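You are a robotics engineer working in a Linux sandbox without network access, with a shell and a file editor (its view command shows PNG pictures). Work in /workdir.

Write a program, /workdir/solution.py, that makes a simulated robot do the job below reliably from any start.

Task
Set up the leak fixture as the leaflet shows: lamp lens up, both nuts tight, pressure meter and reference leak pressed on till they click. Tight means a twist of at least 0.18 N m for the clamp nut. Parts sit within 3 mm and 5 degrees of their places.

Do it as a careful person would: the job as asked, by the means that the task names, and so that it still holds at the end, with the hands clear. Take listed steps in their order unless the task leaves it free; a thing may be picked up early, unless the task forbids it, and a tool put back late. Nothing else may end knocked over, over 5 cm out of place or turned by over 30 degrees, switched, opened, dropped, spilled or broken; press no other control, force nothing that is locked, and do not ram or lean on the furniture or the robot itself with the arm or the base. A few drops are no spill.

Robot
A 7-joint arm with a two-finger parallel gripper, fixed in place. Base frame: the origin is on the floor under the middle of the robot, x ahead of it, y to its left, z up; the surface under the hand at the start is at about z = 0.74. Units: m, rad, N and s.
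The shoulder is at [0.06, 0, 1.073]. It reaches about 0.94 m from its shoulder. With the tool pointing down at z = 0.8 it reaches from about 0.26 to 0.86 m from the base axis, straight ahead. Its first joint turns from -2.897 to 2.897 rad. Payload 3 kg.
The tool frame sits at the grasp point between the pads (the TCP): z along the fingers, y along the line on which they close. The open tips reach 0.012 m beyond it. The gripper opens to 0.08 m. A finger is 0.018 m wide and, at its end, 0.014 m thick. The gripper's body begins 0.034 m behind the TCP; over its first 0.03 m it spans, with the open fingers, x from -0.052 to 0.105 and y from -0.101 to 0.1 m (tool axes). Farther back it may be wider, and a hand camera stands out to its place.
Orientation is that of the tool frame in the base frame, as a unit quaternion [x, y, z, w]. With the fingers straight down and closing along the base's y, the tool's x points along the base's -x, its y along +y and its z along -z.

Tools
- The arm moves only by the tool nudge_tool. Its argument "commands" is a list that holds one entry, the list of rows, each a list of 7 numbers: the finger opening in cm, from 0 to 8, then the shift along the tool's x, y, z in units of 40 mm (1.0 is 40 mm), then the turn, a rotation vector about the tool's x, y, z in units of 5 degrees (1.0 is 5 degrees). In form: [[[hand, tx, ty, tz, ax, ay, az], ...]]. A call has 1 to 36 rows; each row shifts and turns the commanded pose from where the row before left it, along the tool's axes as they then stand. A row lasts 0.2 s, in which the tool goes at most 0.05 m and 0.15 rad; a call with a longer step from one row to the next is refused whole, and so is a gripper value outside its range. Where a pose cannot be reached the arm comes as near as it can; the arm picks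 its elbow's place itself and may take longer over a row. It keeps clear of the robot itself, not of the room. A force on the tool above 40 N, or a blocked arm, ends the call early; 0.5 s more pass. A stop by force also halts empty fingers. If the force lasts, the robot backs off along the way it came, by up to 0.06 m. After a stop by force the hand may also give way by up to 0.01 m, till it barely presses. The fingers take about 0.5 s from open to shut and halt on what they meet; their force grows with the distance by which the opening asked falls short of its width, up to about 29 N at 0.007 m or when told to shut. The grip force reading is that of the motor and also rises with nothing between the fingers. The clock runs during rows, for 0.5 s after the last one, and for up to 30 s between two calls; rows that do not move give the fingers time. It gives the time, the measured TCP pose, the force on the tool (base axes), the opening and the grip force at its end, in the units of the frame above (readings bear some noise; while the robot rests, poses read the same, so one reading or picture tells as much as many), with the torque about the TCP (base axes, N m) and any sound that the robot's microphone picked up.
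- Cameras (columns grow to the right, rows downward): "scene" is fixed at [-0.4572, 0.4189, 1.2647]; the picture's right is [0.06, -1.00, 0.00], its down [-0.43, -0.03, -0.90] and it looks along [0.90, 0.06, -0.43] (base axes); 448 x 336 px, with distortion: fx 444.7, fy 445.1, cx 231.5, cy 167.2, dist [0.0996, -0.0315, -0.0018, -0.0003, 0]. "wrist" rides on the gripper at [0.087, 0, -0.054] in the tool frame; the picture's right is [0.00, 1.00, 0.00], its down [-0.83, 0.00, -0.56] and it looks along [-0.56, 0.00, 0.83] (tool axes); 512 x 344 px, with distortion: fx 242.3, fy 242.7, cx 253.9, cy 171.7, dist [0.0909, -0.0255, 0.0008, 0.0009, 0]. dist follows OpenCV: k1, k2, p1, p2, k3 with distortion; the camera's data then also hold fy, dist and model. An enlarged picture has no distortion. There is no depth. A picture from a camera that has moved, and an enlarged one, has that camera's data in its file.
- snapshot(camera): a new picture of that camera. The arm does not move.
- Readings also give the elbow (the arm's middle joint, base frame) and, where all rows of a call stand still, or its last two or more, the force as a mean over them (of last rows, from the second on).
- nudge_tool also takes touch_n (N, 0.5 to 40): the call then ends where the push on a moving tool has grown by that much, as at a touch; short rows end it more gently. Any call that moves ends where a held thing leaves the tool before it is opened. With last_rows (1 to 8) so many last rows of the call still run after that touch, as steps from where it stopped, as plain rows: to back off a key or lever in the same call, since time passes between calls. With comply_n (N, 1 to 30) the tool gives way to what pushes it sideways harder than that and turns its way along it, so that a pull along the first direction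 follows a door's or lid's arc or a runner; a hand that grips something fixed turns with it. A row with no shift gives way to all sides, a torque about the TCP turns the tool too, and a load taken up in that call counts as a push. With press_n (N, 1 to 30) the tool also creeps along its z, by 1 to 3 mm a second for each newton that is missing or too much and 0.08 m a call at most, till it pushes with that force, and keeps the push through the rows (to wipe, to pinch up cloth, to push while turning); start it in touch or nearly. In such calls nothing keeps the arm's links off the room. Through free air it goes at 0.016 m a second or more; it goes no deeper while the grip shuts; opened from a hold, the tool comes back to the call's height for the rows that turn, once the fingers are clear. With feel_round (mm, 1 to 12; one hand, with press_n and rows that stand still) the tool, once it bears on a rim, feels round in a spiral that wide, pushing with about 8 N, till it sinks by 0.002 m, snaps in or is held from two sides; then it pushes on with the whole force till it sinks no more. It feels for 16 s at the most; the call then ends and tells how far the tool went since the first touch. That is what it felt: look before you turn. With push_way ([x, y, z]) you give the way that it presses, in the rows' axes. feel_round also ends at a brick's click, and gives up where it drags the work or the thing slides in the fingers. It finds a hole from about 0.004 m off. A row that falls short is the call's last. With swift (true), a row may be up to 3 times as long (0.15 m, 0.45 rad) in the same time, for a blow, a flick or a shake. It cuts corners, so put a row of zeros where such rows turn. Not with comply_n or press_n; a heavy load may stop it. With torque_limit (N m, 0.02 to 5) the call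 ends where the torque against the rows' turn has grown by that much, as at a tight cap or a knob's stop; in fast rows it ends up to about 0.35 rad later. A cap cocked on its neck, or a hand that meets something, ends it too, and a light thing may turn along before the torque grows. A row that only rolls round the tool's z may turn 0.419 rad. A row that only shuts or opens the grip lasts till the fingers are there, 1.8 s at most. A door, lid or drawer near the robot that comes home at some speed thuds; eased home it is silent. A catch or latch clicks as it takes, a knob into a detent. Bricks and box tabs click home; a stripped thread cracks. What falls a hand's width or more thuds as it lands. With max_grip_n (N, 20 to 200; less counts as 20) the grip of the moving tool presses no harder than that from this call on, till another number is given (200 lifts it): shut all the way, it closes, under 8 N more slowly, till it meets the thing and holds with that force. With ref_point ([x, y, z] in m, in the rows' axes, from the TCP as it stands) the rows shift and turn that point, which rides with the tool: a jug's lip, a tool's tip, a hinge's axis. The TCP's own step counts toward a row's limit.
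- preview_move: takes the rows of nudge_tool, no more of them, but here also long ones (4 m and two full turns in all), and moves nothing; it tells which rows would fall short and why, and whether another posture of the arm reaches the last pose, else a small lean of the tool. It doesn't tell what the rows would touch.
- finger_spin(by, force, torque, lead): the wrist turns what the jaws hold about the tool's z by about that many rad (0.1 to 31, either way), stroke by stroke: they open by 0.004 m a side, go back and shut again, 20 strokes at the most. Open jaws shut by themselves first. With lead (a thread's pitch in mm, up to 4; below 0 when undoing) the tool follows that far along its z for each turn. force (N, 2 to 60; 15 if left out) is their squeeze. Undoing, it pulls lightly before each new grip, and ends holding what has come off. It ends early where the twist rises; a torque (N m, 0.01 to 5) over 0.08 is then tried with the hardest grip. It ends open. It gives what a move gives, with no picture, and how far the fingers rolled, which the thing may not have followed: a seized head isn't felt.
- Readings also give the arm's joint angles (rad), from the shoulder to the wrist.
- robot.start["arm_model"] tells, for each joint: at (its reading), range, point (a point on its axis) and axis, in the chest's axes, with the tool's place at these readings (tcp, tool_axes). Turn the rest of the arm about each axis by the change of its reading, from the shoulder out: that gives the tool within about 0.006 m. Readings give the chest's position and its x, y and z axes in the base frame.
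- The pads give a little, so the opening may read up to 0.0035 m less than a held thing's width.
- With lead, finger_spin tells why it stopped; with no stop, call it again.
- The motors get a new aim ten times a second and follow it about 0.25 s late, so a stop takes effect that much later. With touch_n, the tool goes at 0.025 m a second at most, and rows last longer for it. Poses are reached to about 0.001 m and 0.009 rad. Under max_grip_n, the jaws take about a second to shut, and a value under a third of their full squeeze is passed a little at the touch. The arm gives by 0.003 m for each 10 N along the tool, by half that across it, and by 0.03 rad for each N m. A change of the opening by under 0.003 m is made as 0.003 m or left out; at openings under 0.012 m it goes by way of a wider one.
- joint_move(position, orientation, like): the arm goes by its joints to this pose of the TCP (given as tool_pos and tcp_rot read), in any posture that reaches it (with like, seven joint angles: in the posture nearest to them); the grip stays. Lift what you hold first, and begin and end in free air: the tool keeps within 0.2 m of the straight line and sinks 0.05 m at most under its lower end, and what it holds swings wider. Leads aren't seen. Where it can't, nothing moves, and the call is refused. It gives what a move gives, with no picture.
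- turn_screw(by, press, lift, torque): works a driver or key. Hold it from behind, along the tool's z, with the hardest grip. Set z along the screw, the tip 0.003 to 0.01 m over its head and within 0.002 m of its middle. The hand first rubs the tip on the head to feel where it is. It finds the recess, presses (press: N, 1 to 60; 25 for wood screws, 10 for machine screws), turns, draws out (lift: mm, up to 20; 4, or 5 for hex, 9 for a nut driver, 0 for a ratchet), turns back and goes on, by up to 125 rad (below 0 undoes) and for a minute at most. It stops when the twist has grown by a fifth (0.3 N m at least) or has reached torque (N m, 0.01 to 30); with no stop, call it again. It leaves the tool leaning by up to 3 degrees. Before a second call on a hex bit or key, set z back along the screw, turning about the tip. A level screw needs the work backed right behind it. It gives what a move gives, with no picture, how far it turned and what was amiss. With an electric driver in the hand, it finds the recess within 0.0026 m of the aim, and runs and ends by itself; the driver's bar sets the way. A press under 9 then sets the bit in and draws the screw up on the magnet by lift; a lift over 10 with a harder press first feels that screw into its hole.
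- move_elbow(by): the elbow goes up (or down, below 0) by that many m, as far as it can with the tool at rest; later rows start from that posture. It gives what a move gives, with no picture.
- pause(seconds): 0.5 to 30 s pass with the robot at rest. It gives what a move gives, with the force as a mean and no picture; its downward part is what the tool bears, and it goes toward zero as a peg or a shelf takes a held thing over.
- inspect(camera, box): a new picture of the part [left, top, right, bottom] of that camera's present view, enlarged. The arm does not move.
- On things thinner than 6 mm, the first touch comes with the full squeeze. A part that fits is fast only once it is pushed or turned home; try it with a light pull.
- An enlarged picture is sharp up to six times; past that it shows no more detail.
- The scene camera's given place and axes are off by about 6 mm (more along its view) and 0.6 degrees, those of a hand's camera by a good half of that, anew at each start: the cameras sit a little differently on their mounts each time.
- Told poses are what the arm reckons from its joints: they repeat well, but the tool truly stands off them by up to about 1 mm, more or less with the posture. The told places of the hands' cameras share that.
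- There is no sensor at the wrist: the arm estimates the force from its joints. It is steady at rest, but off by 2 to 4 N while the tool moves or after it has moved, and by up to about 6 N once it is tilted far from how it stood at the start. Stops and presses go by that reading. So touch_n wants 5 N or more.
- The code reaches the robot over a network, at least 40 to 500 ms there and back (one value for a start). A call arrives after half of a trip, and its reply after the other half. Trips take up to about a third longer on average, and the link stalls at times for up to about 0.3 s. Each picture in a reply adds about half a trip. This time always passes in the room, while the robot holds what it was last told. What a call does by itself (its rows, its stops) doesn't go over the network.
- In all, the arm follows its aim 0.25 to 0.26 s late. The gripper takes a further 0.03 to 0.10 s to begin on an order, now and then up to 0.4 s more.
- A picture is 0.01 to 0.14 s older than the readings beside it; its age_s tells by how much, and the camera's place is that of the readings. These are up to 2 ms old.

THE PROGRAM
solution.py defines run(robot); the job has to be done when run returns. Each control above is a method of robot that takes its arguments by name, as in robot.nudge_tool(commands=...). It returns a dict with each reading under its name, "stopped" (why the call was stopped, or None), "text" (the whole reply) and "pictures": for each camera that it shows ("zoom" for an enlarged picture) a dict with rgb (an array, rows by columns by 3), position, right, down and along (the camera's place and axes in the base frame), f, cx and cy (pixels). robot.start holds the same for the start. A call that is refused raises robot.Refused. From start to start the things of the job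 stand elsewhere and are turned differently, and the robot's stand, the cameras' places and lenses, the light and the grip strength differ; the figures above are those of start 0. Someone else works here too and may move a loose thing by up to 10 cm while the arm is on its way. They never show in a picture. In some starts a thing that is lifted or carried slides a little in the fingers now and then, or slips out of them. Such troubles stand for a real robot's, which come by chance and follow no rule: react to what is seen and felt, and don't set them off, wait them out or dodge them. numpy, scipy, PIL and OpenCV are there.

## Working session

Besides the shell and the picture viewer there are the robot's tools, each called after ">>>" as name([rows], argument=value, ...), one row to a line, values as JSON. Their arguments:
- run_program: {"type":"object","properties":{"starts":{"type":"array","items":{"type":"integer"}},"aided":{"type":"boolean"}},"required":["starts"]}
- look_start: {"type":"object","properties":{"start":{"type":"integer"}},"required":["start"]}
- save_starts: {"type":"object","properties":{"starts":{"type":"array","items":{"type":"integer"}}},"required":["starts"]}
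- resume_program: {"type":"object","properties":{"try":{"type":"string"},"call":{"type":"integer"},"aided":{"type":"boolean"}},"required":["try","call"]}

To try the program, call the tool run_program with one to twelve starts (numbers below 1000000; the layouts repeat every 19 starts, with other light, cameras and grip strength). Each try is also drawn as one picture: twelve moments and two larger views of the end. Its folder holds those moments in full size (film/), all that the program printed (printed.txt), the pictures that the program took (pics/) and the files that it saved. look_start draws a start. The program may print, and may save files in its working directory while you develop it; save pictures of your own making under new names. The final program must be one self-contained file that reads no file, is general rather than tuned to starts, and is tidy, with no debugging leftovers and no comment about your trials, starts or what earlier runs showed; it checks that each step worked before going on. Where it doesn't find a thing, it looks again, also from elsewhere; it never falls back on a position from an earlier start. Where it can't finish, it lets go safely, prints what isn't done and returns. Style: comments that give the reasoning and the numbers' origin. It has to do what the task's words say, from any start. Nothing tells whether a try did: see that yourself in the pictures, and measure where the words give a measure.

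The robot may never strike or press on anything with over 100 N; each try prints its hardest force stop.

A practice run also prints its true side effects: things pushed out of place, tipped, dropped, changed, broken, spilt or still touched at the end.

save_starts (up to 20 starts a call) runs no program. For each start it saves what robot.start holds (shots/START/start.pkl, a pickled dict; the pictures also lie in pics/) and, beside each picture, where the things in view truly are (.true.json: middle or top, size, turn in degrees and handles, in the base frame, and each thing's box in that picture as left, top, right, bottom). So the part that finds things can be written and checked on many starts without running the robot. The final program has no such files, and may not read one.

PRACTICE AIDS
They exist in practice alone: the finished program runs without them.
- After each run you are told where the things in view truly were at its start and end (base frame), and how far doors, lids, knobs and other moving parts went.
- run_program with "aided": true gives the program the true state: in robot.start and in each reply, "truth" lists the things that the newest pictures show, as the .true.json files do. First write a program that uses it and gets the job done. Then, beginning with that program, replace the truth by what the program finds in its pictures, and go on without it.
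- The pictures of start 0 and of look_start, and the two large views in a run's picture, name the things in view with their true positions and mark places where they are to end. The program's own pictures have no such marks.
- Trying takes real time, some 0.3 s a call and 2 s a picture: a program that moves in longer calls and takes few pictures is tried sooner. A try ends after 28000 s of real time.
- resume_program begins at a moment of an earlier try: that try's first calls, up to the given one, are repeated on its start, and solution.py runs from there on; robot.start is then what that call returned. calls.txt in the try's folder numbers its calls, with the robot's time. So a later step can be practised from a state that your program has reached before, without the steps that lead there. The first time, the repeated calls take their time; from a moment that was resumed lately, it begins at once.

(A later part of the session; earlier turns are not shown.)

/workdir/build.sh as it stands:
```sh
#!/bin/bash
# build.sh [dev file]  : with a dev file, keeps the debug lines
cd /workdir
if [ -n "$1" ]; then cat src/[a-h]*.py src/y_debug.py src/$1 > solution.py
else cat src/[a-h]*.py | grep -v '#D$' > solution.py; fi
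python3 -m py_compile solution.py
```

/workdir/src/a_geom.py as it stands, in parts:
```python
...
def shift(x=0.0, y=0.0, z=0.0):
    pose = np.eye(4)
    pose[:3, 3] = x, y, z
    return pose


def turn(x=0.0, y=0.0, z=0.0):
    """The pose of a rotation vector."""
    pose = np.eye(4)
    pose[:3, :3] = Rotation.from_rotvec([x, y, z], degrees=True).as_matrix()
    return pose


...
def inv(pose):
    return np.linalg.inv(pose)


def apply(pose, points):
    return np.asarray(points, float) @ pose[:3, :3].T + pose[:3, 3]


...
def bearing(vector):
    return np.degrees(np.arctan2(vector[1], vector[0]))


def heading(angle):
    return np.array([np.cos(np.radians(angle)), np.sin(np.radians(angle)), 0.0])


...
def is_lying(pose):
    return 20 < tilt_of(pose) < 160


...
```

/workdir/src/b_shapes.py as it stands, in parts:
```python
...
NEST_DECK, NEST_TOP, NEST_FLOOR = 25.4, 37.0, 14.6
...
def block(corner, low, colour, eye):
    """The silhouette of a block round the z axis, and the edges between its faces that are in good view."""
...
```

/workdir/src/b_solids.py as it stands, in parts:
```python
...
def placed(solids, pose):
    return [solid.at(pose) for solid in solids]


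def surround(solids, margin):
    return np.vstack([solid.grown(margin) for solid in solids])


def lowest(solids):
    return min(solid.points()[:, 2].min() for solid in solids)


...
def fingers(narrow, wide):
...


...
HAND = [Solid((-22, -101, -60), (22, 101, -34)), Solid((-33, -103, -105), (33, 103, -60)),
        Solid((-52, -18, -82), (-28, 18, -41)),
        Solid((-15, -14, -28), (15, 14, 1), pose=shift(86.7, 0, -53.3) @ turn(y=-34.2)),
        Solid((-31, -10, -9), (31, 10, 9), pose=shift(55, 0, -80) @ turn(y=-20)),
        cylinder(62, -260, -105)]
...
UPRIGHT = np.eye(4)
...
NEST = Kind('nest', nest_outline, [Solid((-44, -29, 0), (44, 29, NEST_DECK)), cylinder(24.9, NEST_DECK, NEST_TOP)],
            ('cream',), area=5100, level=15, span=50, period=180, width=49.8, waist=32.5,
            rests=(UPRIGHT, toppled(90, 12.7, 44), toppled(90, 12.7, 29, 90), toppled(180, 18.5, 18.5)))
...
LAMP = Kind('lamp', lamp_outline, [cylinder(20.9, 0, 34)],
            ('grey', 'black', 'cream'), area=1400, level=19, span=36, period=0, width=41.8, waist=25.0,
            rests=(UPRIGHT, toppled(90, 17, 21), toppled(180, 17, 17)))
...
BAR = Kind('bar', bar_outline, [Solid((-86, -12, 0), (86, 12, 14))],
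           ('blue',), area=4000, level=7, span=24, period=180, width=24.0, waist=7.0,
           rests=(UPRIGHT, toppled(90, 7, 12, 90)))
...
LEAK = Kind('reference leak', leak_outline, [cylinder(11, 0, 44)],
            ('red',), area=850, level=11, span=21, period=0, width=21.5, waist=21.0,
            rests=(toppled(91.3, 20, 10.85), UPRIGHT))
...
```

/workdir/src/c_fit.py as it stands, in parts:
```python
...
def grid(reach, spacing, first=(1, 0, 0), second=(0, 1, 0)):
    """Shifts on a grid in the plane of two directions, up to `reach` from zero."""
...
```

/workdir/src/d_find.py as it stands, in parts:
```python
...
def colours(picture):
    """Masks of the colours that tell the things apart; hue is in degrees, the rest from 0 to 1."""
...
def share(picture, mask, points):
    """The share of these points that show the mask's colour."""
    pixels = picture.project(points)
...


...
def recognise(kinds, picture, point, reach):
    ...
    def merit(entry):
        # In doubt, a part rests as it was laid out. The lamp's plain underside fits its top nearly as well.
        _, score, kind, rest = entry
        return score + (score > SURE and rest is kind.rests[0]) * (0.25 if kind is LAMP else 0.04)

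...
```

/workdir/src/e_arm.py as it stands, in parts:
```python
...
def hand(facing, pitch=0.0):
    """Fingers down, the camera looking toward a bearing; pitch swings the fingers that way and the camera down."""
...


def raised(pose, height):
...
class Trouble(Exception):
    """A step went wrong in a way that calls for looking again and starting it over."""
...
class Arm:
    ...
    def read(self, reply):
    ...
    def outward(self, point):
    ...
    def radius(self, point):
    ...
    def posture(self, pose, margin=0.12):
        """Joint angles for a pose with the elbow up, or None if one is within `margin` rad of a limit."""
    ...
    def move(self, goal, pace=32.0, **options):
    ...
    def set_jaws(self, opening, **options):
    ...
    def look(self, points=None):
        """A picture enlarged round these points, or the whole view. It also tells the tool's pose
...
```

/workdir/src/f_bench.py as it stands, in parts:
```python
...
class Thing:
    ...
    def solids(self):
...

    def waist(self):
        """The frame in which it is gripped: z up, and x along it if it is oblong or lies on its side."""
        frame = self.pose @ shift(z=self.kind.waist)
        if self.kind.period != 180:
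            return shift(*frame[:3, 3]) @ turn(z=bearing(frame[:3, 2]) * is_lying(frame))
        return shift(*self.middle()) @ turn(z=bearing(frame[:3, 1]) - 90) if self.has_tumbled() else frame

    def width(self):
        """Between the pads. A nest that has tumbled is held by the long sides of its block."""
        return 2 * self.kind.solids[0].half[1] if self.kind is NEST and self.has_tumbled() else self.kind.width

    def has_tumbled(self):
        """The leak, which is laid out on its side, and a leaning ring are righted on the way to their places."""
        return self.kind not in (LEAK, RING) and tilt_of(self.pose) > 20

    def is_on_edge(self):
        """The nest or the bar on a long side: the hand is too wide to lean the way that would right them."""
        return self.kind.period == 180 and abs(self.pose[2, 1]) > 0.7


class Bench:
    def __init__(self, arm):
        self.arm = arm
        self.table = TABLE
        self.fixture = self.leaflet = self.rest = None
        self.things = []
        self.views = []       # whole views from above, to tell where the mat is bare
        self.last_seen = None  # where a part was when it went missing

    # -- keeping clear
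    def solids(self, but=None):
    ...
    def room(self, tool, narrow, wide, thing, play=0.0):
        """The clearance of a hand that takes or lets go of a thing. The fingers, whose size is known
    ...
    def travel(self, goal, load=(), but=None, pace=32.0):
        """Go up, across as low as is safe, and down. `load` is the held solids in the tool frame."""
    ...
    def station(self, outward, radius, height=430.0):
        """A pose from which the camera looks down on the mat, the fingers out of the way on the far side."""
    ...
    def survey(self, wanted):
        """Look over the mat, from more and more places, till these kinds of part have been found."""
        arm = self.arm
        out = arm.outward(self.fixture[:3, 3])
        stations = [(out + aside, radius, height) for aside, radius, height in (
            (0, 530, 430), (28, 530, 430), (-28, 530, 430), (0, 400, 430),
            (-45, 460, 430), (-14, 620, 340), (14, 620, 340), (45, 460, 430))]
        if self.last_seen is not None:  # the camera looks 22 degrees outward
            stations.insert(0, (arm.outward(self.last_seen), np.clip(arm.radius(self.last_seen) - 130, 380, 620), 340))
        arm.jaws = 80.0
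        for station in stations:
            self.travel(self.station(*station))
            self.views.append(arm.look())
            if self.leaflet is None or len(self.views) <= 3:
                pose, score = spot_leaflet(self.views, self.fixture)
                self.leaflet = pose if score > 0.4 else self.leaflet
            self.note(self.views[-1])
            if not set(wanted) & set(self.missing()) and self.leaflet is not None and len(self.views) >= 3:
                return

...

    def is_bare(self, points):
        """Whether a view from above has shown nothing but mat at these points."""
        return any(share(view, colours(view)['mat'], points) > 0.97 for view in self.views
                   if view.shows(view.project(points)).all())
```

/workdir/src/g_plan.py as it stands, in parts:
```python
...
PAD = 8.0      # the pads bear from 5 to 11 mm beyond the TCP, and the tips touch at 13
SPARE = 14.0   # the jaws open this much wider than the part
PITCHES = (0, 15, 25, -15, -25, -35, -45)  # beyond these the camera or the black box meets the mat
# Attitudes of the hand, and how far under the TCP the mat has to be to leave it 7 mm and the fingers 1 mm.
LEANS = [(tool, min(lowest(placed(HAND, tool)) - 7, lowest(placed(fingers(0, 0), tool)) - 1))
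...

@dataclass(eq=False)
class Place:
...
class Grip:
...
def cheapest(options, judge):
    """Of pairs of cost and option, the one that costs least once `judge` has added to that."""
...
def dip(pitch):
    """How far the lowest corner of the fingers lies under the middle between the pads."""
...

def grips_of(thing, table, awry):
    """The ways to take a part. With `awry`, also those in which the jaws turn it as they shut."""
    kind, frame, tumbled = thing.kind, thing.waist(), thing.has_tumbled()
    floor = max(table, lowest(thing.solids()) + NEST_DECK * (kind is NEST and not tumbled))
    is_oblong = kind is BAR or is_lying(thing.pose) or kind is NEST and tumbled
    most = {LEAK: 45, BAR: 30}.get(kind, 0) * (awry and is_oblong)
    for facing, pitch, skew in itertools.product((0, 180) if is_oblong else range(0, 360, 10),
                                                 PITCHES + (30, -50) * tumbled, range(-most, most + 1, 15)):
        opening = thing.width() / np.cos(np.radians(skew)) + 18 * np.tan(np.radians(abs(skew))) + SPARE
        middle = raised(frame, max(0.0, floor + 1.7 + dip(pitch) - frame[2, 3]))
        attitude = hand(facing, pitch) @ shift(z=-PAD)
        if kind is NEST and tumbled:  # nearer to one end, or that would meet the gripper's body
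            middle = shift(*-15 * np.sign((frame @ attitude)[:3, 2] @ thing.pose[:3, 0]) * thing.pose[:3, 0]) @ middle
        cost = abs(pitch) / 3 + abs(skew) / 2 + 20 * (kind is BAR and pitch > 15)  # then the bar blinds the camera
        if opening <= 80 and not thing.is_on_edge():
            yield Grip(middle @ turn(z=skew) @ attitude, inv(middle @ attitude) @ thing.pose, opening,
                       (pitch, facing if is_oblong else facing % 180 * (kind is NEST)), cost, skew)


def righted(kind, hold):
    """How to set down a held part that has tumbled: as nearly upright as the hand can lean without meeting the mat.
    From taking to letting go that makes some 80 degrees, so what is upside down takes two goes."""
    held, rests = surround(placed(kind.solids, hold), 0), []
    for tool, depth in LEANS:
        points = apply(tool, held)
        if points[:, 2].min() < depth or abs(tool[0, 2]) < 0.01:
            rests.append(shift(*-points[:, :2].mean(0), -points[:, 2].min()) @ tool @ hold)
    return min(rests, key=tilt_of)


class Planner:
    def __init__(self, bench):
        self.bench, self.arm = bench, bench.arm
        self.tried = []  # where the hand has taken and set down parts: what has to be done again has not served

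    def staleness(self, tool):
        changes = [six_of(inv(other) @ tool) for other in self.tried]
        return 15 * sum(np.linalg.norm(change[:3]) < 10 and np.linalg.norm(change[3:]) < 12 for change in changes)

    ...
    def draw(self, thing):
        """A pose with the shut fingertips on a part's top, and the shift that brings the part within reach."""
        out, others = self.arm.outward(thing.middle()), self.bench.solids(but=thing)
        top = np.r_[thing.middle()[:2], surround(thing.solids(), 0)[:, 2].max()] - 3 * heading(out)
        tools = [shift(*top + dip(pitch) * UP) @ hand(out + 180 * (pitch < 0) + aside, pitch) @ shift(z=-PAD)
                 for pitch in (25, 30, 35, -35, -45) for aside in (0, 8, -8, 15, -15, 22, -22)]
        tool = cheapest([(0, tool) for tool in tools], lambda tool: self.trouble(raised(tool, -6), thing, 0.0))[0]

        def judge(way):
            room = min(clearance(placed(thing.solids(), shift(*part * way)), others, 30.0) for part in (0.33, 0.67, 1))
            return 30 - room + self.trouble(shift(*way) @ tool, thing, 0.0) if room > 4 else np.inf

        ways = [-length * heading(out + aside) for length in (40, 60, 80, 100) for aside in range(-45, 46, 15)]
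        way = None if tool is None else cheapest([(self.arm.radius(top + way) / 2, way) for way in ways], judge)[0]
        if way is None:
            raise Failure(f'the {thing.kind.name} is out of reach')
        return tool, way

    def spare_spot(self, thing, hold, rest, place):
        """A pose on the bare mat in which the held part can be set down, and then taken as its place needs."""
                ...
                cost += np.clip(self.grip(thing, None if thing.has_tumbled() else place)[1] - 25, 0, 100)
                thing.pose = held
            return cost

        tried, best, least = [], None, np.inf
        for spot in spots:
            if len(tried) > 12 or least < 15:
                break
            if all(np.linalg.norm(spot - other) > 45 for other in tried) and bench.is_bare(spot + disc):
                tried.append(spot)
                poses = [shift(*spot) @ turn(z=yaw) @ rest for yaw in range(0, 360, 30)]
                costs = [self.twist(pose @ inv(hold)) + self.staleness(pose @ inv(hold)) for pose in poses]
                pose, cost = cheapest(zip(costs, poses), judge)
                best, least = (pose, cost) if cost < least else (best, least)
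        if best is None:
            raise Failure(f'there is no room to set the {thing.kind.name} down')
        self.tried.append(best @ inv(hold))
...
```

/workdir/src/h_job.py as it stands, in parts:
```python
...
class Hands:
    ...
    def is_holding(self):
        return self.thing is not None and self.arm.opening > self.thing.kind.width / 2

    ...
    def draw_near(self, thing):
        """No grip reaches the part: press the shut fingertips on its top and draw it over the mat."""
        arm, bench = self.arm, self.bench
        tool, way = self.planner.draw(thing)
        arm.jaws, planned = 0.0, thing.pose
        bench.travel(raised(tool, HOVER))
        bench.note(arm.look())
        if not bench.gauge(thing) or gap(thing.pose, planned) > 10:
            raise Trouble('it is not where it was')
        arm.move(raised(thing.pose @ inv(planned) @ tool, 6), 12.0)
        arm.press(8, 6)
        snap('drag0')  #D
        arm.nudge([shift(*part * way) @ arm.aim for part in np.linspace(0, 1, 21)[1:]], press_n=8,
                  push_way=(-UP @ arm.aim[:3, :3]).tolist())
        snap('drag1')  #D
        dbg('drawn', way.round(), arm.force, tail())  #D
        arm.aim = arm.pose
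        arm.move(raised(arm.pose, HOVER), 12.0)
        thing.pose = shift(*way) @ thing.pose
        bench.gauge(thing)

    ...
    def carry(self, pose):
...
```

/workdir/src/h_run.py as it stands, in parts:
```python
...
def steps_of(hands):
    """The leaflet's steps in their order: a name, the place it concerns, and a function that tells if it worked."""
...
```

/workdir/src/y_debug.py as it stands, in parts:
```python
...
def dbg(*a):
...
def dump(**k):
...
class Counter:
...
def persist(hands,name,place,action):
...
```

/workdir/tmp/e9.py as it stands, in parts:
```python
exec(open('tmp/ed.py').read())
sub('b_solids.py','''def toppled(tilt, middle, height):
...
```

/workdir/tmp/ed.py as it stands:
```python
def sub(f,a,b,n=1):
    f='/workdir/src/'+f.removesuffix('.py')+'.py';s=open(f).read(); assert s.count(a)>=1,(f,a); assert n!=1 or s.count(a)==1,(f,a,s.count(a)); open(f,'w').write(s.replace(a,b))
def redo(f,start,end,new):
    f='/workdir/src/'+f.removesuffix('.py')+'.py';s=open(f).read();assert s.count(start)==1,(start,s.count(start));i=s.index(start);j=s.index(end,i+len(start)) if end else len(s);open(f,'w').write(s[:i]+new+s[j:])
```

View /workdir/runs/062_start91/film.png

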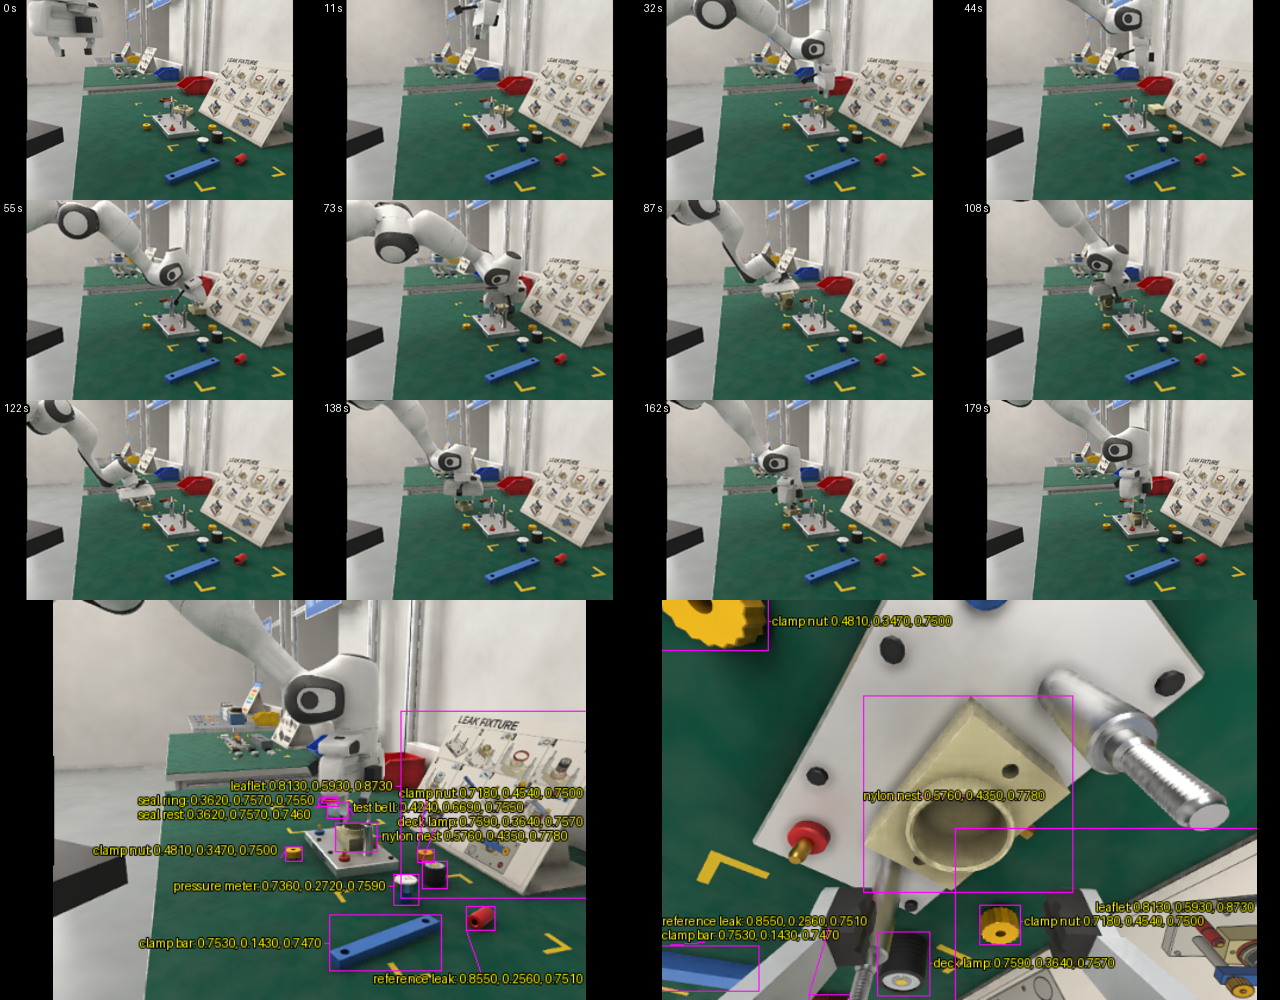

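```bash
cd /workdir; cat > tmp/e10.py <<'EOF'
exec(open('tmp/ed.py').read())
sub('g_plan','''        """A pose with the shut fingertips on a part's top, and the shift that brings the part within reach."""''',
'''        """A pose with the shut fingertips on a part's top, and the shift that brings it within reach or tips it over."""''')
sub('g_plan','''        ways = [-length * heading(out + aside) for length in (40, 60, 80, 100) for aside in range(-45, 46, 15)]
        way = None if tool is None else cheapest([(self.arm.radius(top + way) / 2, way) for way in ways], judge)[0]
''','''        ways = [-length * heading(out + aside) for length in (40, 60, 80, 100) for aside in range(-45, 46, 15)]
        ways = [(self.arm.radius(top + way) / 2, way) for way in ways]
        if thing.is_on_edge():  # best onto its underside
            ways += [(50 + 25 * side, 45 * side * heading(bearing(thing.pose[:3, 2]))) for side in (-1, 1)]
        way = None if tool is None else cheapest(ways, judge)[0]
''')
sub('h_job','''        """No grip reaches the part: press the shut fingertips on its top and draw it over the mat."""''',
'''        """No grip suits the part: press the shut fingertips on its top and draw it over the mat."""''')
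EOF
python3 tmp/e10.py; cat > src/z_drop4.py <<'EOF'


SPIN=False
TRIES=40
def run(robot):
    r=Counter(robot);hands=Hands(Bench(Arm(r)));bench,arm,P=hands.bench,hands.arm,hands.planner
    rng=np.random.default_rng(int(abs(robot.start['tool_pos'][0])*1e4))
    left={NEST:3,BAR:4}
    real=Hands.put_in
    def put_in(self,place):
        if not left.get(place.kind): return real(self,place)
        left[place.kind]-=1
        pose=P.spare_spot(self.thing,self.hold,UPRIGHT,place)
        for _ in range(50):
            roll=rng.uniform(50,80)*rng.choice([1,-1])
            goal=raised(pose,60)@turn(x=roll)
            while bench.room(goal@inv(self.hold),self.thing.kind.width,80,self.thing)<12: goal=raised(goal,5)
            if arm.posture(goal@inv(self.hold),0.2) is not None: break
        self.carry(raised(pose,120));arm.move(raised(goal,20)@inv(self.hold),16.);arm.move(goal@inv(self.hold),8.)
        dbg('DROP',place.name,round(roll),goal[:3,3].round())
        arm.set_jaws(80);robot.pause(seconds=2);r.n+=1
        arm.move(raised(arm.aim,100),16.);arm.move(raised(pose,200)@inv(self.hold),16.)
        p=arm.look();FITS.append(dict(p=dict(p.__dict__,rgb=p.rgb.astype(np.uint8)),outline=None,name='drop',pose=None,score=0,clock=arm.reply['clock']))
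        self.hold=inv(arm.pose)@goal
        arm.opening=0;raise Trouble('dropped for practice')
    Hands.put_in=put_in
    try:
        S=steps_of(hands)
        for s in (S[0],S[1],S[5]):
            try: persist(hands,*s)
            except Failure as f:
                print('FAILURE',s[0],f);dbg('FAILURE',s[0],f)
                bench.travel(bench.station(arm.outward(bench.last_seen),arm.radius(bench.last_seen)-90,300))
                p=arm.look();FITS.append(dict(p=dict(p.__dict__,rgb=p.rgb.astype(np.uint8)),outline=None,name='fail',pose=None,score=0,clock=arm.reply['clock']))
    finally: dump()
EOF
./build.sh z_drop4.py
```

```text
(no output)
```

>>> run_program(starts=[0,2,3,4])

```text
start 0: the program ran to its end; ended at 669 s after 386 calls; force stops 0; side effects: wj bar on the floor; picture: runs/063_start0/film.png
truly, at the start (base frame, m): nylon nest middle [0.302, 0.602, 0.758], turned 61.0 degrees; seal ring middle [0.233, 0.748, 0.755], turned 157.0 degrees; deck lamp middle [0.132, 0.661, 0.757], turned 36.0 degrees; test bell middle [0.455, 0.704, 0.755], turned -133.0 degrees; clamp bar middle [0.805, 0.28, 0.747], turned 77.0 degrees; pressure meter middle [0.607, 0.147, 0.759], turned 138.0 degrees; reference leak middle [0.595, 0.336, 0.751], turned 59.0 degrees; clamp nut middle [0.644, 0.577, 0.75], turned 132.0 degrees; clamp nut middle [0.697, 0.521, 0.75], turned -71.0 degrees; seal rest middle [0.233, 0.748, 0.746], turned 67.0 degrees
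truly, at the end (base frame, m): nylon nest middle [0.506, 0.506, 0.778], turned -45.0 degrees; seal ring middle [0.233, 0.748, 0.755], turned 157.0 degrees; deck lamp middle [0.132, 0.661, 0.757], turned 36.0 degrees; test bell middle [0.455, 0.704, 0.755], turned -133.0 degrees; clamp bar middle [0.459, -0.293, 0.007], turned 126.0 degrees; pressure meter middle [0.607, 0.147, 0.759], turned 138.0 degrees; reference leak middle [0.595, 0.336, 0.751], turned 59.0 degrees; clamp nut middle [0.644, 0.577, 0.75], turned 132.0 degrees; clamp nut middle [0.697, 0.521, 0.75], turned -71.0 degrees
fit the nest: dropped for practice
fit the nest: dropped for practice
fit the nest: dropped for practice
fit the bar: dropped for practice
fit the bar: dropped for practice
FAILURE fit the bar the bar was not found

start 2: the program ran to its end; ended at 462 s after 249 calls; force stops 0; side effects: none; picture: runs/063_start2/film.png
truly, at the start (base frame, m): nylon nest middle [0.439, 0.74, 0.758], turned -106.0 degrees; seal ring middle [0.22, 0.755, 0.755], turned 120.0 degrees; deck lamp middle [0.575, 0.58, 0.757], turned -23.0 degrees; test bell middle [0.256, 0.633, 0.755], turned 107.0 degrees; clamp bar middle [0.755, 0.149, 0.747], turned -99.0 degrees; pressure meter middle [0.429, 0.411, 0.759], turned -124.0 degrees; reference leak middle [0.674, 0.501, 0.751], turned 40.0 degrees; clamp nut middle [0.584, 0.362, 0.75], turned 74.0 degrees; clamp nut middle [0.567, 0.293, 0.75], turned 139.0 degrees
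truly, at the end (base frame, m): nylon nest middle [0.506, 0.506, 0.778], turned -45.0 degrees; seal ring middle [0.22, 0.755, 0.755], turned 120.0 degrees; deck lamp middle [0.575, 0.58, 0.757], turned -23.0 degrees; test bell middle [0.256, 0.633, 0.755], turned 107.0 degrees; clamp bar middle [0.506, 0.506, 0.829], turned -45.0 degrees; pressure meter middle [0.429, 0.411, 0.759], turned -124.0 degrees; reference leak middle [0.674, 0.501, 0.751], turned 40.0 degrees; clamp nut middle [0.668, 0.345, 0.75], turned 52.0 degrees; clamp nut middle [0.568, 0.292, 0.75], turned 139.0 degrees; leaflet middle [0.716, 0.737, 0.873], turned -41.0 degrees; seal rest middle [0.22, 0.755, 0.746], turned 30.0 degrees
fit the nest: it slipped out of the fingers
fit the nest: it slipped out of the fingers
fit the nest: dropped for practice
fit the nest: it is not between the fingers
fit the nest: it is not where it was
fit the bar: dropped for practice
fit the bar: dropped for practice
fit the bar: dropped for practice
fit the bar: dropped for practice
fit the bar: it slipped out of the fingers

start 3: the program ran to its end; ended at 980 s after 433 calls; force stops 0; side effects: wj bar on the floor; picture: runs/063_start3/film.png
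truly, at the start (base frame, m): nylon nest middle [0.435, 0.562, 0.758], turned 105.0 degrees; seal ring middle [0.341, 0.476, 0.755], turned 159.0 degrees; deck lamp middle [0.638, 0.524, 0.757], turned 95.0 degrees; test bell middle [0.342, 0.7, 0.755], turned -1.0 degrees; clamp bar middle [0.448, 0.191, 0.747], turned -113.0 degrees; pressure meter middle [0.708, 0.251, 0.759], turned -64.0 degrees; reference leak middle [0.776, 0.021, 0.751], turned 136.0 degrees; clamp nut middle [0.695, 0.471, 0.75], turned -168.0 degrees; clamp nut middle [0.779, 0.228, 0.75], turned 172.0 degrees; seal rest middle [0.341, 0.476, 0.746], turned 69.0 degrees
truly, at the end (base frame, m): nylon nest middle [0.611, 0.399, 0.778], turned -45.0 degrees; seal ring middle [0.341, 0.476, 0.755], turned 159.0 degrees; deck lamp middle [0.638, 0.524, 0.757], turned 95.0 degrees; test bell middle [0.342, 0.7, 0.755], turned -1.0 degrees; clamp bar middle [0.659, -0.363, 0.012], turned 67.0 degrees; pressure meter middle [0.708, 0.251, 0.759], turned -64.0 degrees; reference leak middle [0.776, 0.021, 0.751], turned 136.0 degrees; clamp nut middle [0.695, 0.471, 0.75], turned -168.0 degrees; clamp nut middle [0.779, 0.228, 0.75], turned 172.0 degrees
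fit the nest: dropped for practice
fit the nest: dropped for practice
fit the nest: it has to be taken another way
fit the nest: dropped for practice
fit the bar: dropped for practice
fit the bar: it is not where it was
fit the bar: dropped for practice
fit the bar: dropped for practice
FAILURE fit the bar the bar was not found

start 4: the program ran to its end; ended at 621 s after 348 calls; force stops 0; side effects: none; picture: runs/063_start4/film.png
truly, at the start (base frame, m): nylon nest middle [0.481, 0.523, 0.758], turned -77.0 degrees; seal ring middle [0.251, 0.525, 0.755], turned 147.0 degrees; deck lamp middle [0.683, 0.497, 0.757], turned -112.0 degrees; test bell middle [0.403, 0.709, 0.755], turned 107.0 degrees; clamp bar middle [0.825, 0.28, 0.747], turned 141.0 degrees; pressure meter middle [0.775, 0.224, 0.759], turned 35.0 degrees; reference leak middle [0.529, 0.201, 0.751], turned -50.0 degrees; clamp nut middle [0.794, 0.036, 0.75], turned 90.0 degrees; clamp nut middle [0.699, 0.254, 0.75], turned -169.0 degrees
truly, at the end (base frame, m): nylon nest middle [0.612, 0.399, 0.778], turned 135.0 degrees; seal ring middle [0.251, 0.525, 0.755], turned 147.0 degrees; deck lamp middle [0.683, 0.497, 0.757], turned -112.0 degrees; test bell middle [0.403, 0.709, 0.755], turned 107.0 degrees; clamp bar middle [0.892, -0.29, 0.752], turned -159.0 degrees; pressure meter middle [0.775, 0.224, 0.759], turned 35.0 degrees; reference leak middle [0.529, 0.201, 0.751], turned -50.0 degrees; clamp nut middle [0.794, 0.036, 0.75], turned 90.0 degrees; clamp nut middle [0.699, 0.254, 0.75], turned -169.0 degrees
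fit the nest: dropped for practice
fit the nest: dropped for practice
fit the nest: dropped for practice
fit the bar: dropped for practice
fit the bar: dropped for practice
fit the bar: it is not where it was
fit the bar: it is not where it was
fit the bar: it is not where it was
FAILURE fit the bar the bar is out of reach
```

```bash
cd /workdir; for s in 0 2 3 4; do echo == $s; grep -hE "DROP|drawn|aside|FAIL|TROUBLE|recognise.*(nest|bar)" runs/063_start$s/log.txt | grep -v practice | cut -c1-140 | sed -n '1,60p' | awk '!/recognise/ || (/90/||/180/)' | head -42; done
```

```text
== 0
   5.8 recognise [('nest', 0, 0.99), ('nest', 90, 0.38), ('nest', 90, 0.34), ('nest', 180, 0.61)] [301. 603. 741.]
   5.8 recognise [('bar', 0, 1.0), ('bar', 90, 0.48)] [803. 282. 741.]
  52.5 DROP nest -52 [256. 503. 801.]
  65.4 recognise [('nest', 0, 0.98), ('nest', 90, 0.46), ('nest', 180, 0.5)] [261. 471. 741.]
  87.4 DROP nest 69 [274. 474. 811.]
 101.8 recognise [('nest', 0, 0.98), ('nest', 90, 0.34), ('nest', 90, 0.35), ('nest', 180, 0.55)] [263. 498. 741.]
 125.1 DROP nest 59 [256. 503. 801.]
 139.5 recognise [('nest', 0, 0.98), ('nest', 90, 0.44), ('nest', 180, 0.5)] [270. 526. 741.]
 193.9 DROP bar -80 [404. 305. 846.]
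 210.7 recognise [('bar', 0, 1.0), ('bar', 90, 0.42)] [413. 276. 741.]
 232.6 DROP bar -56 [404. 305. 811.]
 247.7 recognise [('bar', 90, 0.58)] [391. 340. 741.]
 260.7 recognise [('bar', 0, 0.32), ('bar', 90, 0.91)] [387. 337. 741.]
 270.8 drawn [ 23. -39.  -0.] [-0.1  4.4  8. ] 
 272.8 recognise [('bar', 0, 0.39), ('bar', 90, 0.88)] [408. 295. 741.]
 274.9 recognise [('bar', 0, 0.39), ('bar', 90, 0.93)] [409. 297. 741.]
 287.0 drawn [-21.  40.   0.] [ 1.4 -0.6  7.4] 
 289.1 recognise [('bar', 0, 0.31), ('bar', 90, 0.96)] [387. 336. 741.]
 291.3 recognise [('bar', 0, 0.41), ('bar', 90, 0.96)] [392. 326. 741.]
 301.3 drawn [ 24. -38.  -0.] [0.9 5.6 7.3] 
 303.4 recognise [('bar', 90, 0.89)] [416. 287. 741.]
 305.6 recognise [('bar', 0, 0.34), ('bar', 90, 0.96)] [417. 291. 741.]
 317.8 drawn [-19.  41.   0.] [ 2.1 -2.3  7.8] 
 319.9 recognise [('bar', 0, 0.31), ('bar', 90, 0.95)] [397. 331. 741.]
 321.9 recognise [('bar', 0, 0.33), ('bar', 90, 0.95)] [400. 324. 741.]
 331.9 drawn [ 20. -40.  -0.] [-1.6  4.7  8.1] 
 334.0 recognise [('bar', 0, 0.31), ('bar', 90, 0.92)] [420. 284. 741.]
 336.1 recognise [('bar', 0, 0.31), ('bar', 90, 0.94)] [419. 289. 741.]
 346.0 drawn [-18.  41.   0.] [ 0.6 -2.5 10.6] 
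 348.1 recognise [('bar', 0, 0.41), ('bar', 90, 0.97)] [400. 329. 741.]
 350.1 recognise [('bar', 0, 0.41), ('bar', 90, 0.96)] [400. 328. 741.]
 360.1 drawn [ 20. -41.  -0.] [-2.   3.2  7.7] 
 362.2 recognise [('bar', 0, 0.33), ('bar', 90, 0.9)] [419. 287. 741.]
 364.3 recognise [('bar', 0, 0.31), ('bar', 90, 0.94)] [419. 290. 741.]
 374.3 drawn [ 18. -41.  -0.] [-0.7  2.3  7.8] 
 376.3 recognise [('bar', 0, 0.31), ('bar', 90, 0.94)] [437. 249. 741.]
 378.5 recognise [('bar', 0, 0.31), ('bar', 90, 0.93)] [438. 251. 741.]
 388.6 drawn [ 19. -41.  -0.] [0.6 3.3 9.3] 
 390.6 recognise [('bar', 0, 0.31), ('bar', 90, 1.0)] [457. 210. 741.]
 392.9 recognise [('bar', 90, 0.98)] [455. 212. 741.]
 404.3 drawn [ 18. -41.  -0.] [-0.6  3.9  7.5] 
 406.4 recognise [('bar', 0, 0.33), ('bar', 90, 0.98)] [472. 171. 741.]
== 2
   8.7 recognise [('nest', 0, 0.99), ('nest', 90, 0.41), ('nest', 90, 0.44), ('nest', 180, 0.73)] [435. 733. 740.]
   8.7 recognise [('bar', 0, 0.43), ('bar', 90, 0.35)] [764. 200. 740.]
  70.7 TROUBLE it slipped out of the fingers
  75.7 recognise [('nest', 0, 0.99), ('nest', 90, 0.45), ('nest', 90, 0.34), ('nest', 180, 0.54)] [306. 497. 740.]
  96.0 TROUBLE it slipped out of the fingers
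 100.2 recognise [('nest', 0, 0.98), ('nest', 90, 0.39), ('nest', 90, 0.31), ('nest', 180, 0.47)] [307. 499. 740.]
 131.5 DROP nest 64 [282. 492. 830.]
 148.5 recognise [('nest', 0, 0.98), ('nest', 90, 0.46), ('nest', 90, 0.36), ('nest', 180, 0.53)] [274. 483. 740.]
 160.8 TROUBLE it is not between the fingers
 168.4 recognise [('nest', 0, 0.37), ('nest', 90, 0.31), ('nest', 180, 0.31)] [254. 426. 740.]
 168.4 TROUBLE it is not where it was
 181.3 recognise [('nest', 0, 0.98), ('nest', 90, 0.36), ('nest', 90, 0.34), ('nest', 180, 0.61)] [241. 442. 740.]
 246.3 DROP bar 54 [628. 116. 805.]
 262.1 recognise [('bar', 0, 0.87), ('bar', 90, 0.35)] [632.  45. 740.]
 290.2 DROP bar -69 [634.  86. 830.]
 332.9 DROP bar 68 [621. 146. 830.]
 349.9 recognise [('bar', 0, 0.73), ('bar', 90, 0.38)] [622. 192. 740.]
 377.3 DROP bar 74 [621. 146. 835.]
 394.8 recognise [('bar', 0, 0.75), ('bar', 90, 0.42)] [599. 195. 740.]
 415.5 TROUBLE it slipped out of the fingers
== 3
   8.6 recognise [('nest', 0, 0.99), ('nest', 90, 0.31), ('nest', 90, 0.32), ('nest', 180, 0.98)] [432. 562. 738.]
   8.6 recognise [('bar', 0, 0.46), ('bar', 90, 0.38)] [466. 233. 738.]
  53.0 recognise [('bar', 0, 1.0), ('bar', 90, 0.41)] [447. 190. 738.]
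  90.8 DROP nest 64 [401. 366. 808.]
 107.6 recognise [('nest', 0, 0.97), ('nest', 90, 0.51), ('nest', 90, 0.38), ('nest', 180, 0.99)] [376. 357. 738.]
 139.5 DROP nest -75 [387. 351. 843.]
 157.2 recognise [('nest', 0, 0.94), ('nest', 90, 0.32), ('nest', 90, 0.43), ('nest', 180, 1.0)] [362. 326. 738.]
 166.0 recognise [('nest', 0, 1.0), ('nest', 90, 0.32), ('nest', 180, 1.0)] [359. 325. 738.]
 166.0 TROUBLE it has to be taken another way
 200.7 DROP nest 63 [360. 322. 818.]
 217.9 recognise [('nest', 0, 0.94), ('nest', 90, 0.66), ('nest', 90, 0.48), ('nest', 180, 0.97)] [358. 305. 738.]
 284.0 DROP bar -67 [557. 152. 828.]
 308.2 recognise [('bar', 0, 1.0), ('bar', 90, 0.52)] [557. 157. 738.]
 320.8 TROUBLE it is not where it was
 335.6 recognise [('bar', 0, 1.0), ('bar', 90, 0.49)] [496. 103. 738.]
 365.9 DROP bar -66 [531.  91. 823.]
 383.3 recognise [('bar', 0, 1.0), ('bar', 90, 0.5)] [532.  73. 738.]
 414.8 DROP bar 75 [535.  66. 838.]
 433.1 recognise [('bar', 0, 0.31), ('bar', 90, 0.53)] [524.  90. 738.]
 442.9 recognise [('bar', 90, 0.51)] [566. 106. 738.]
 463.0 recognise [('bar', 0, 0.35), ('bar', 90, 0.79)] [543. 102. 738.]
 474.9 recognise [('bar', 90, 0.98)] [524.  85. 738.]
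 486.7 recognise [('bar', 0, 0.33), ('bar', 90, 1.0)] [522.  88. 738.]
 499.6 drawn [ 21. -40.  -0.] [-1.4  3.3  8.8] 
 502.6 recognise [('bar', 0, 0.3), ('bar', 90, 1.0)] [539.  46. 738.]
 507.2 recognise [('bar', 0, 0.32), ('bar', 90, 0.87)] [539.  53. 738.]
 520.2 drawn [ 21. -40.  -0.] [-2.3  2.8 10.2] 
 523.2 recognise [('bar', 0, 0.32), ('bar', 90, 0.84)] [562.  15. 738.]
 526.6 recognise [('bar', 0, 0.32), ('bar', 90, 0.92)] [566.  20. 738.]
 541.4 drawn [ 21. -40.  -0.] [-0.8  3.1  9.1] 
 544.4 recognise [('bar', 0, 0.32), ('bar', 90, 0.9)] [588. -20. 738.]
 547.3 recognise [('bar', 0, 0.32), ('bar', 90, 0.95)] [587. -15. 738.]
 560.3 drawn [ 21. -40.  -0.] [-2.1  3.4 10.6] 
 563.3 recognise [('bar', 0, 0.33), ('bar', 90, 0.91)] [608. -55. 738.]
 566.4 recognise [('bar', 0, 0.5), ('bar', 90, 0.92)] [608. -48. 738.]
 579.6 drawn [ 22. -39.  -0.] [-1.3  3.   7.2] 
 582.6 recognise [('bar', 0, 0.31), ('bar', 90, 0.95)] [631. -88. 738.]
 585.6 recognise [('bar', 0, 0.5), ('bar', 90, 0.98)] [629. -79. 738.]
 598.6 drawn [ 22. -39.  -0.] [-0.7  1.8  6.2] 
 601.7 recognise [('bar', 0, 0.46), ('bar', 90, 0.99)] [ 652. -118.  738.]
 604.6 recognise [('bar', 0, 0.46), ('bar', 90, 0.95)] [ 652. -117.  738.]
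 617.5 drawn [ 22. -39.  -0.] [-1.6  3.4 10.5] 
== 4
   7.1 recognise [('nest', 0, 1.0), ('nest', 90, 0.31), ('nest', 90, 0.37), ('nest', 180, 0.56)] [479. 523. 740.]
  62.6 DROP nest 71 [379. 532. 820.]
  79.0 recognise [('nest', 0, 0.99), ('nest', 90, 0.46), ('nest', 90, 0.42), ('nest', 180, 0.58)] [382. 521. 740.]
 105.7 DROP nest 72 [379. 532. 820.]
 128.3 recognise [('nest', 0, 0.99), ('nest', 90, 0.33), ('nest', 180, 0.95)] [391. 555. 740.]
 158.9 DROP nest -54 [379. 532. 805.]
 176.3 recognise [('nest', 0, 0.98), ('nest', 90, 0.43), ('nest', 180, 0.51)] [360. 540. 740.]
 242.3 DROP bar -63 [634.  79. 825.]
 258.9 recognise [('bar', 0, 0.99), ('bar', 90, 0.5)] [639.  51. 740.]
 282.6 DROP bar 60 [638.  49. 820.]
 299.1 recognise [('bar', 90, 0.99)] [629.  78. 740.]
 304.1 recognise [('bar', 0, 0.32), ('bar', 90, 0.83)] [624.  77. 740.]
 315.7 drawn [ 24. -38.  -0.] [-0.7  1.5  9.1] 
 318.4 recognise [('bar', 0, 0.33), ('bar', 90, 0.83)] [648.  38. 740.]
 321.1 recognise [('bar', 90, 0.92)] [650.  45. 740.]
 332.9 drawn [ 25. -37.  -0.] [0.  2.2 7.3] 
 335.6 recognise [('bar', 90, 0.95)] [674.   7. 740.]
 338.1 recognise [('bar', 90, 0.95)] [674.  15. 740.]
 349.6 drawn [ 26. -37.  -0.] [3.  0.7 3.5] 
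 352.2 recognise [('bar', 0, 0.5), ('bar', 90, 0.92)] [700. -22. 740.]
 354.7 recognise [('bar', 0, 0.46), ('bar', 90, 0.95)] [700. -19. 740.]
 366.5 drawn [ 25. -38.  -0.] [-0.3  1.   5.7] 
 369.1 recognise [('bar', 0, 0.49), ('bar', 90, 0.91)] [725. -57. 740.]
 371.7 recognise [('bar', 0, 0.48), ('bar', 90, 0.91)] [727. -51. 740.]
 383.3 drawn [ 24. -38.  -0.] [-0.2  1.3  8.9] 
 385.9 recognise [('bar', 0, 0.49), ('bar', 90, 0.97)] [751. -89. 740.]
 388.4 recognise [('bar', 0, 0.47), ('bar', 90, 0.93)] [752. -84. 740.]
 399.9 drawn [ 23. -39.  -0.] [0.6 0.9 7.7] 
 402.5 recognise [('bar', 0, 0.47), ('bar', 90, 0.95)] [ 775. -123.  740.]
 405.2 recognise [('bar', 0, 0.46), ('bar', 90, 0.96)] [ 777. -118.  740.]
 416.9 drawn [ 21. -40.  -0.] [2.3 2.  7.9] 
 419.6 recognise [('bar', 0, 0.46), ('bar', 90, 0.97)] [ 798. -158.  740.]
 422.4 recognise [('bar', 0, 0.47), ('bar', 90, 0.94)] [ 802. -157.  740.]
 434.1 drawn [ 21. -40.  -0.] [0.8 3.3 9.7] 
 436.7 recognise [('bar', 0, 0.48), ('bar', 90, 0.93)] [ 823. -197.  740.]
 439.4 recognise [('bar', 0, 0.47), ('bar', 90, 0.97)] [ 824. -195.  740.]
 451.1 drawn [ 20. -40.  -0.] [0.2 1.5 7.5] 
 453.8 recognise [('bar', 0, 0.47), ('bar', 90, 0.93)] [ 844. -235.  740.]
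 456.0 recognise [('bar', 0, 0.48), ('bar', 90, 0.96)] [ 845. -228.  740.]
 467.6 drawn [ 20. -40.  -0.] [3.  0.5 4.2] 
 470.2 recognise [('bar', 0, 0.46), ('bar', 90, 0.97)] [ 866. -268.  740.]
 472.7 recognise [('bar', 0, 0.48), ('bar', 90, 0.96)] [ 868. -259.  740.]
```

```bash
cd /workdir; cat > tmp/e11.py <<'EOF'
exec(open('tmp/ed.py').read())
sub('g_plan','''and the shift that brings it within reach or tips it over."""''','''and the shift that brings the part within reach."""''')
sub('g_plan','''        ways = [(self.arm.radius(top + way) / 2, way) for way in ways]
        if thing.is_on_edge():  # best onto its underside
            ways += [(50 + 25 * side, 45 * side * heading(bearing(thing.pose[:3, 2]))) for side in (-1, 1)]
''','''        mat = np.r_[top[:2], self.bench.table] + grid(80, 10.0)  # it must not come near the table's edge
        ways = [(self.arm.radius(top + way) / 2, way) for way in ways if self.bench.mat_share(mat + 2 * way) > 0.3]
''')
sub('g_plan','bench.is_bare(spot + disc):','bench.mat_share(spot + disc) > 0.97:')
redo('f_bench','    def is_bare(self, points):',None,'''    def mat_share(self, points):
        """The greatest share of these points at which a view from above has shown bare mat."""
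        return max(share(view, mat, points) for view, mat in zip(self.views, self.mats))
''')
sub('f_bench','''        self.views = []       # whole views from above, to tell where the mat is bare
        self.last_seen = None  # where a part was when it went missing
''','''        self.views, self.mats = [], []  # whole views from above, and where they show the mat
        self.last_seen = None           # where a part was when it went missing
''')
sub('f_bench','''            self.views.append(arm.look())
''','''            self.views.append(arm.look())
            self.mats.append(colours(self.views[-1])['mat'])
''')
sub('d_find','''        # In doubt, a part rests as it was laid out. The lamp's plain underside fits its top nearly as well.''',
'''        # In doubt, a part rests as it was laid out. The outline of a plain underside fits the top as well.''')
sub('d_find','(0.25 if kind is LAMP else 0.04)','(0.25 if kind in (LAMP, NEST) else 0.04)')
redo('f_bench','    def waist(self):','    def has_tumbled(self):','''    def waist(self):
        """The frame in which it is gripped: z up, and x along it if it is oblong or lies on its side."""
        frame = self.pose @ shift(z=self.kind.waist)
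        if self.kind.period != 180:
            return shift(*frame[:3, 3]) @ turn(z=bearing(frame[:3, 2]) * is_lying(frame))
        if self.has_tumbled():
            return shift(*self.middle()) @ turn(z=bearing(frame[:3, 2 if self.is_on_edge() else 1]) - 90)
        return frame

    def width(self):
        """Between the pads. A nest or bar that has tumbled is held by two faces of its block."""
        if self.kind.period == 180 and self.has_tumbled():
            return 2 * self.kind.solids[0].half[2 if self.is_on_edge() else 1]
        return self.kind.width

''')
sub('f_bench','''        """The nest or the bar on a long side: the hand is too wide to lean the way that would right them."""
        return self.kind.period == 180 and abs(self.pose[2, 1]) > 0.7
''','''        """Of the nest or the bar: whether it stands on a long side."""
        return abs(self.pose[2, 1]) > 0.7
''')
redo('g_plan','def grips_of(thing, table, awry):','class Planner:','''def grips_of(thing, table, awry):
    """The ways to take a part. With `awry`, also those in which the jaws turn it as they shut."""
    kind, frame, tumbled = thing.kind, thing.waist(), thing.has_tumbled()
    floor = max(table, lowest(thing.solids()) + NEST_DECK * (kind is NEST and not tumbled))
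    is_oblong = kind is BAR or is_lying(thing.pose) or kind is NEST and tumbled
    most = {LEAK: 45, BAR: 30}.get(kind, 0) * (awry and is_oblong)
    # A tumbled nest is taken nearer to one end: that would meet the gripper's body, or the collar the fingers.
    offsets = (0,) if kind is not NEST or not tumbled else (-35, 35) if thing.is_on_edge() else (-15, 15)
    for facing, pitch, skew, offset in itertools.product((0, 180) if is_oblong else range(0, 360, 10),
                                                         PITCHES + (30, -50) * tumbled, range(-most, most + 1, 15), offsets):
        opening = thing.width() / np.cos(np.radians(skew)) + 18 * np.tan(np.radians(abs(skew))) + SPARE
        middle = shift(*offset * thing.pose[:3, 0]) @ frame
        middle = raised(middle, max(0.0, floor + 1.7 + dip(pitch) - middle[2, 3]))
        attitude = hand(facing, pitch) @ shift(z=-PAD)
        cost = abs(pitch) / 3 + abs(skew) / 2 + 20 * (kind is BAR and pitch > 15)  # then the bar blinds the camera
        if opening <= 80:
            yield Grip(middle @ turn(z=skew) @ attitude, inv(middle @ attitude) @ thing.pose, opening,
                       (pitch, facing if is_oblong else facing % 180 * (kind is NEST), offset), cost, skew)


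def righted(kind, hold):
    """How to set down a held part that has tumbled: as nearly upright as the hand can lean without meeting the mat.
    From taking to letting go that makes some 80 degrees, so what is upside down takes two goes. Sideways the hand
    is too wide to lean so near the mat: a nest or bar that stood on edge is let go from up to 30 mm above it."""
    held, rests = surround(placed(kind.solids, hold), 0), []
    for tool, depth in LEANS + ROLLS * (kind.period == 180):
        points = apply(tool, held)
        if points[:, 2].min() < depth or abs(tool[0, 2]) < 0.01:
            rests.append(shift(*-points[:, :2].mean(0), -min(points[:, 2].min(), depth)) @ tool @ hold)
    return min(rests, key=tilt_of)


''')
redo('g_plan','# Attitudes of the hand, and how far','@dataclass','''

def leaning(tool):
    """An attitude of the hand, and how far under the TCP the mat has to be to leave it 7 mm and the fingers 1 mm."""
    return tool, min(lowest(placed(HAND, tool)) - 7, lowest(placed(fingers(0, 0), tool)) - 1)


LEANS = [leaning(hand(0, pitch)) for pitch in range(-60, 41, 2)]
ROLLS = [leaning(hand(0) @ turn(x=roll)) for roll in (-45, 45)]  # on edge, the bar tips over at 30 degrees


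''')
sub('h_job','self.arm.opening > self.thing.kind.width / 2','self.arm.opening > self.thing.kind.width / 3')
EOF
python3 tmp/e11.py; sed -i 's/^TRIES=40/TRIES=20/; s/left={NEST:3,BAR:4}/left={NEST:2,BAR:4}/; s/roll=rng.uniform(50,80)/roll=rng.uniform(*(75,92) if place.kind is NEST else (55,80))/' src/z_drop4.py; ./build.sh z_drop4.py; sed -n 1,20p src/g_plan.py
```

```text
# ---------------------------------------------------------------------------
# Choosing how to hold a part. The hand points straight down where it can, and
# leans to reach far, to stand up what lies, or to keep clear of something.
# ---------------------------------------------------------------------------

PAD = 8.0      # the pads bear from 5 to 11 mm beyond the TCP, and the tips touch at 13
SPARE = 14.0   # the jaws open this much wider than the part
PITCHES = (0, 15, 25, -15, -25, -35, -45)  # beyond these the camera or the black box meets the mat


def leaning(tool):
    """An attitude of the hand, and how far under the TCP the mat has to be to leave it 7 mm and the fingers 1 mm."""
    return tool, min(lowest(placed(HAND, tool)) - 7, lowest(placed(fingers(0, 0), tool)) - 1)


LEANS = [leaning(hand(0, pitch)) for pitch in range(-60, 41, 2)]
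ROLLS = [leaning(hand(0) @ turn(x=roll)) for roll in (-45, 45)]  # on edge, the bar tips over at 30 degrees
```

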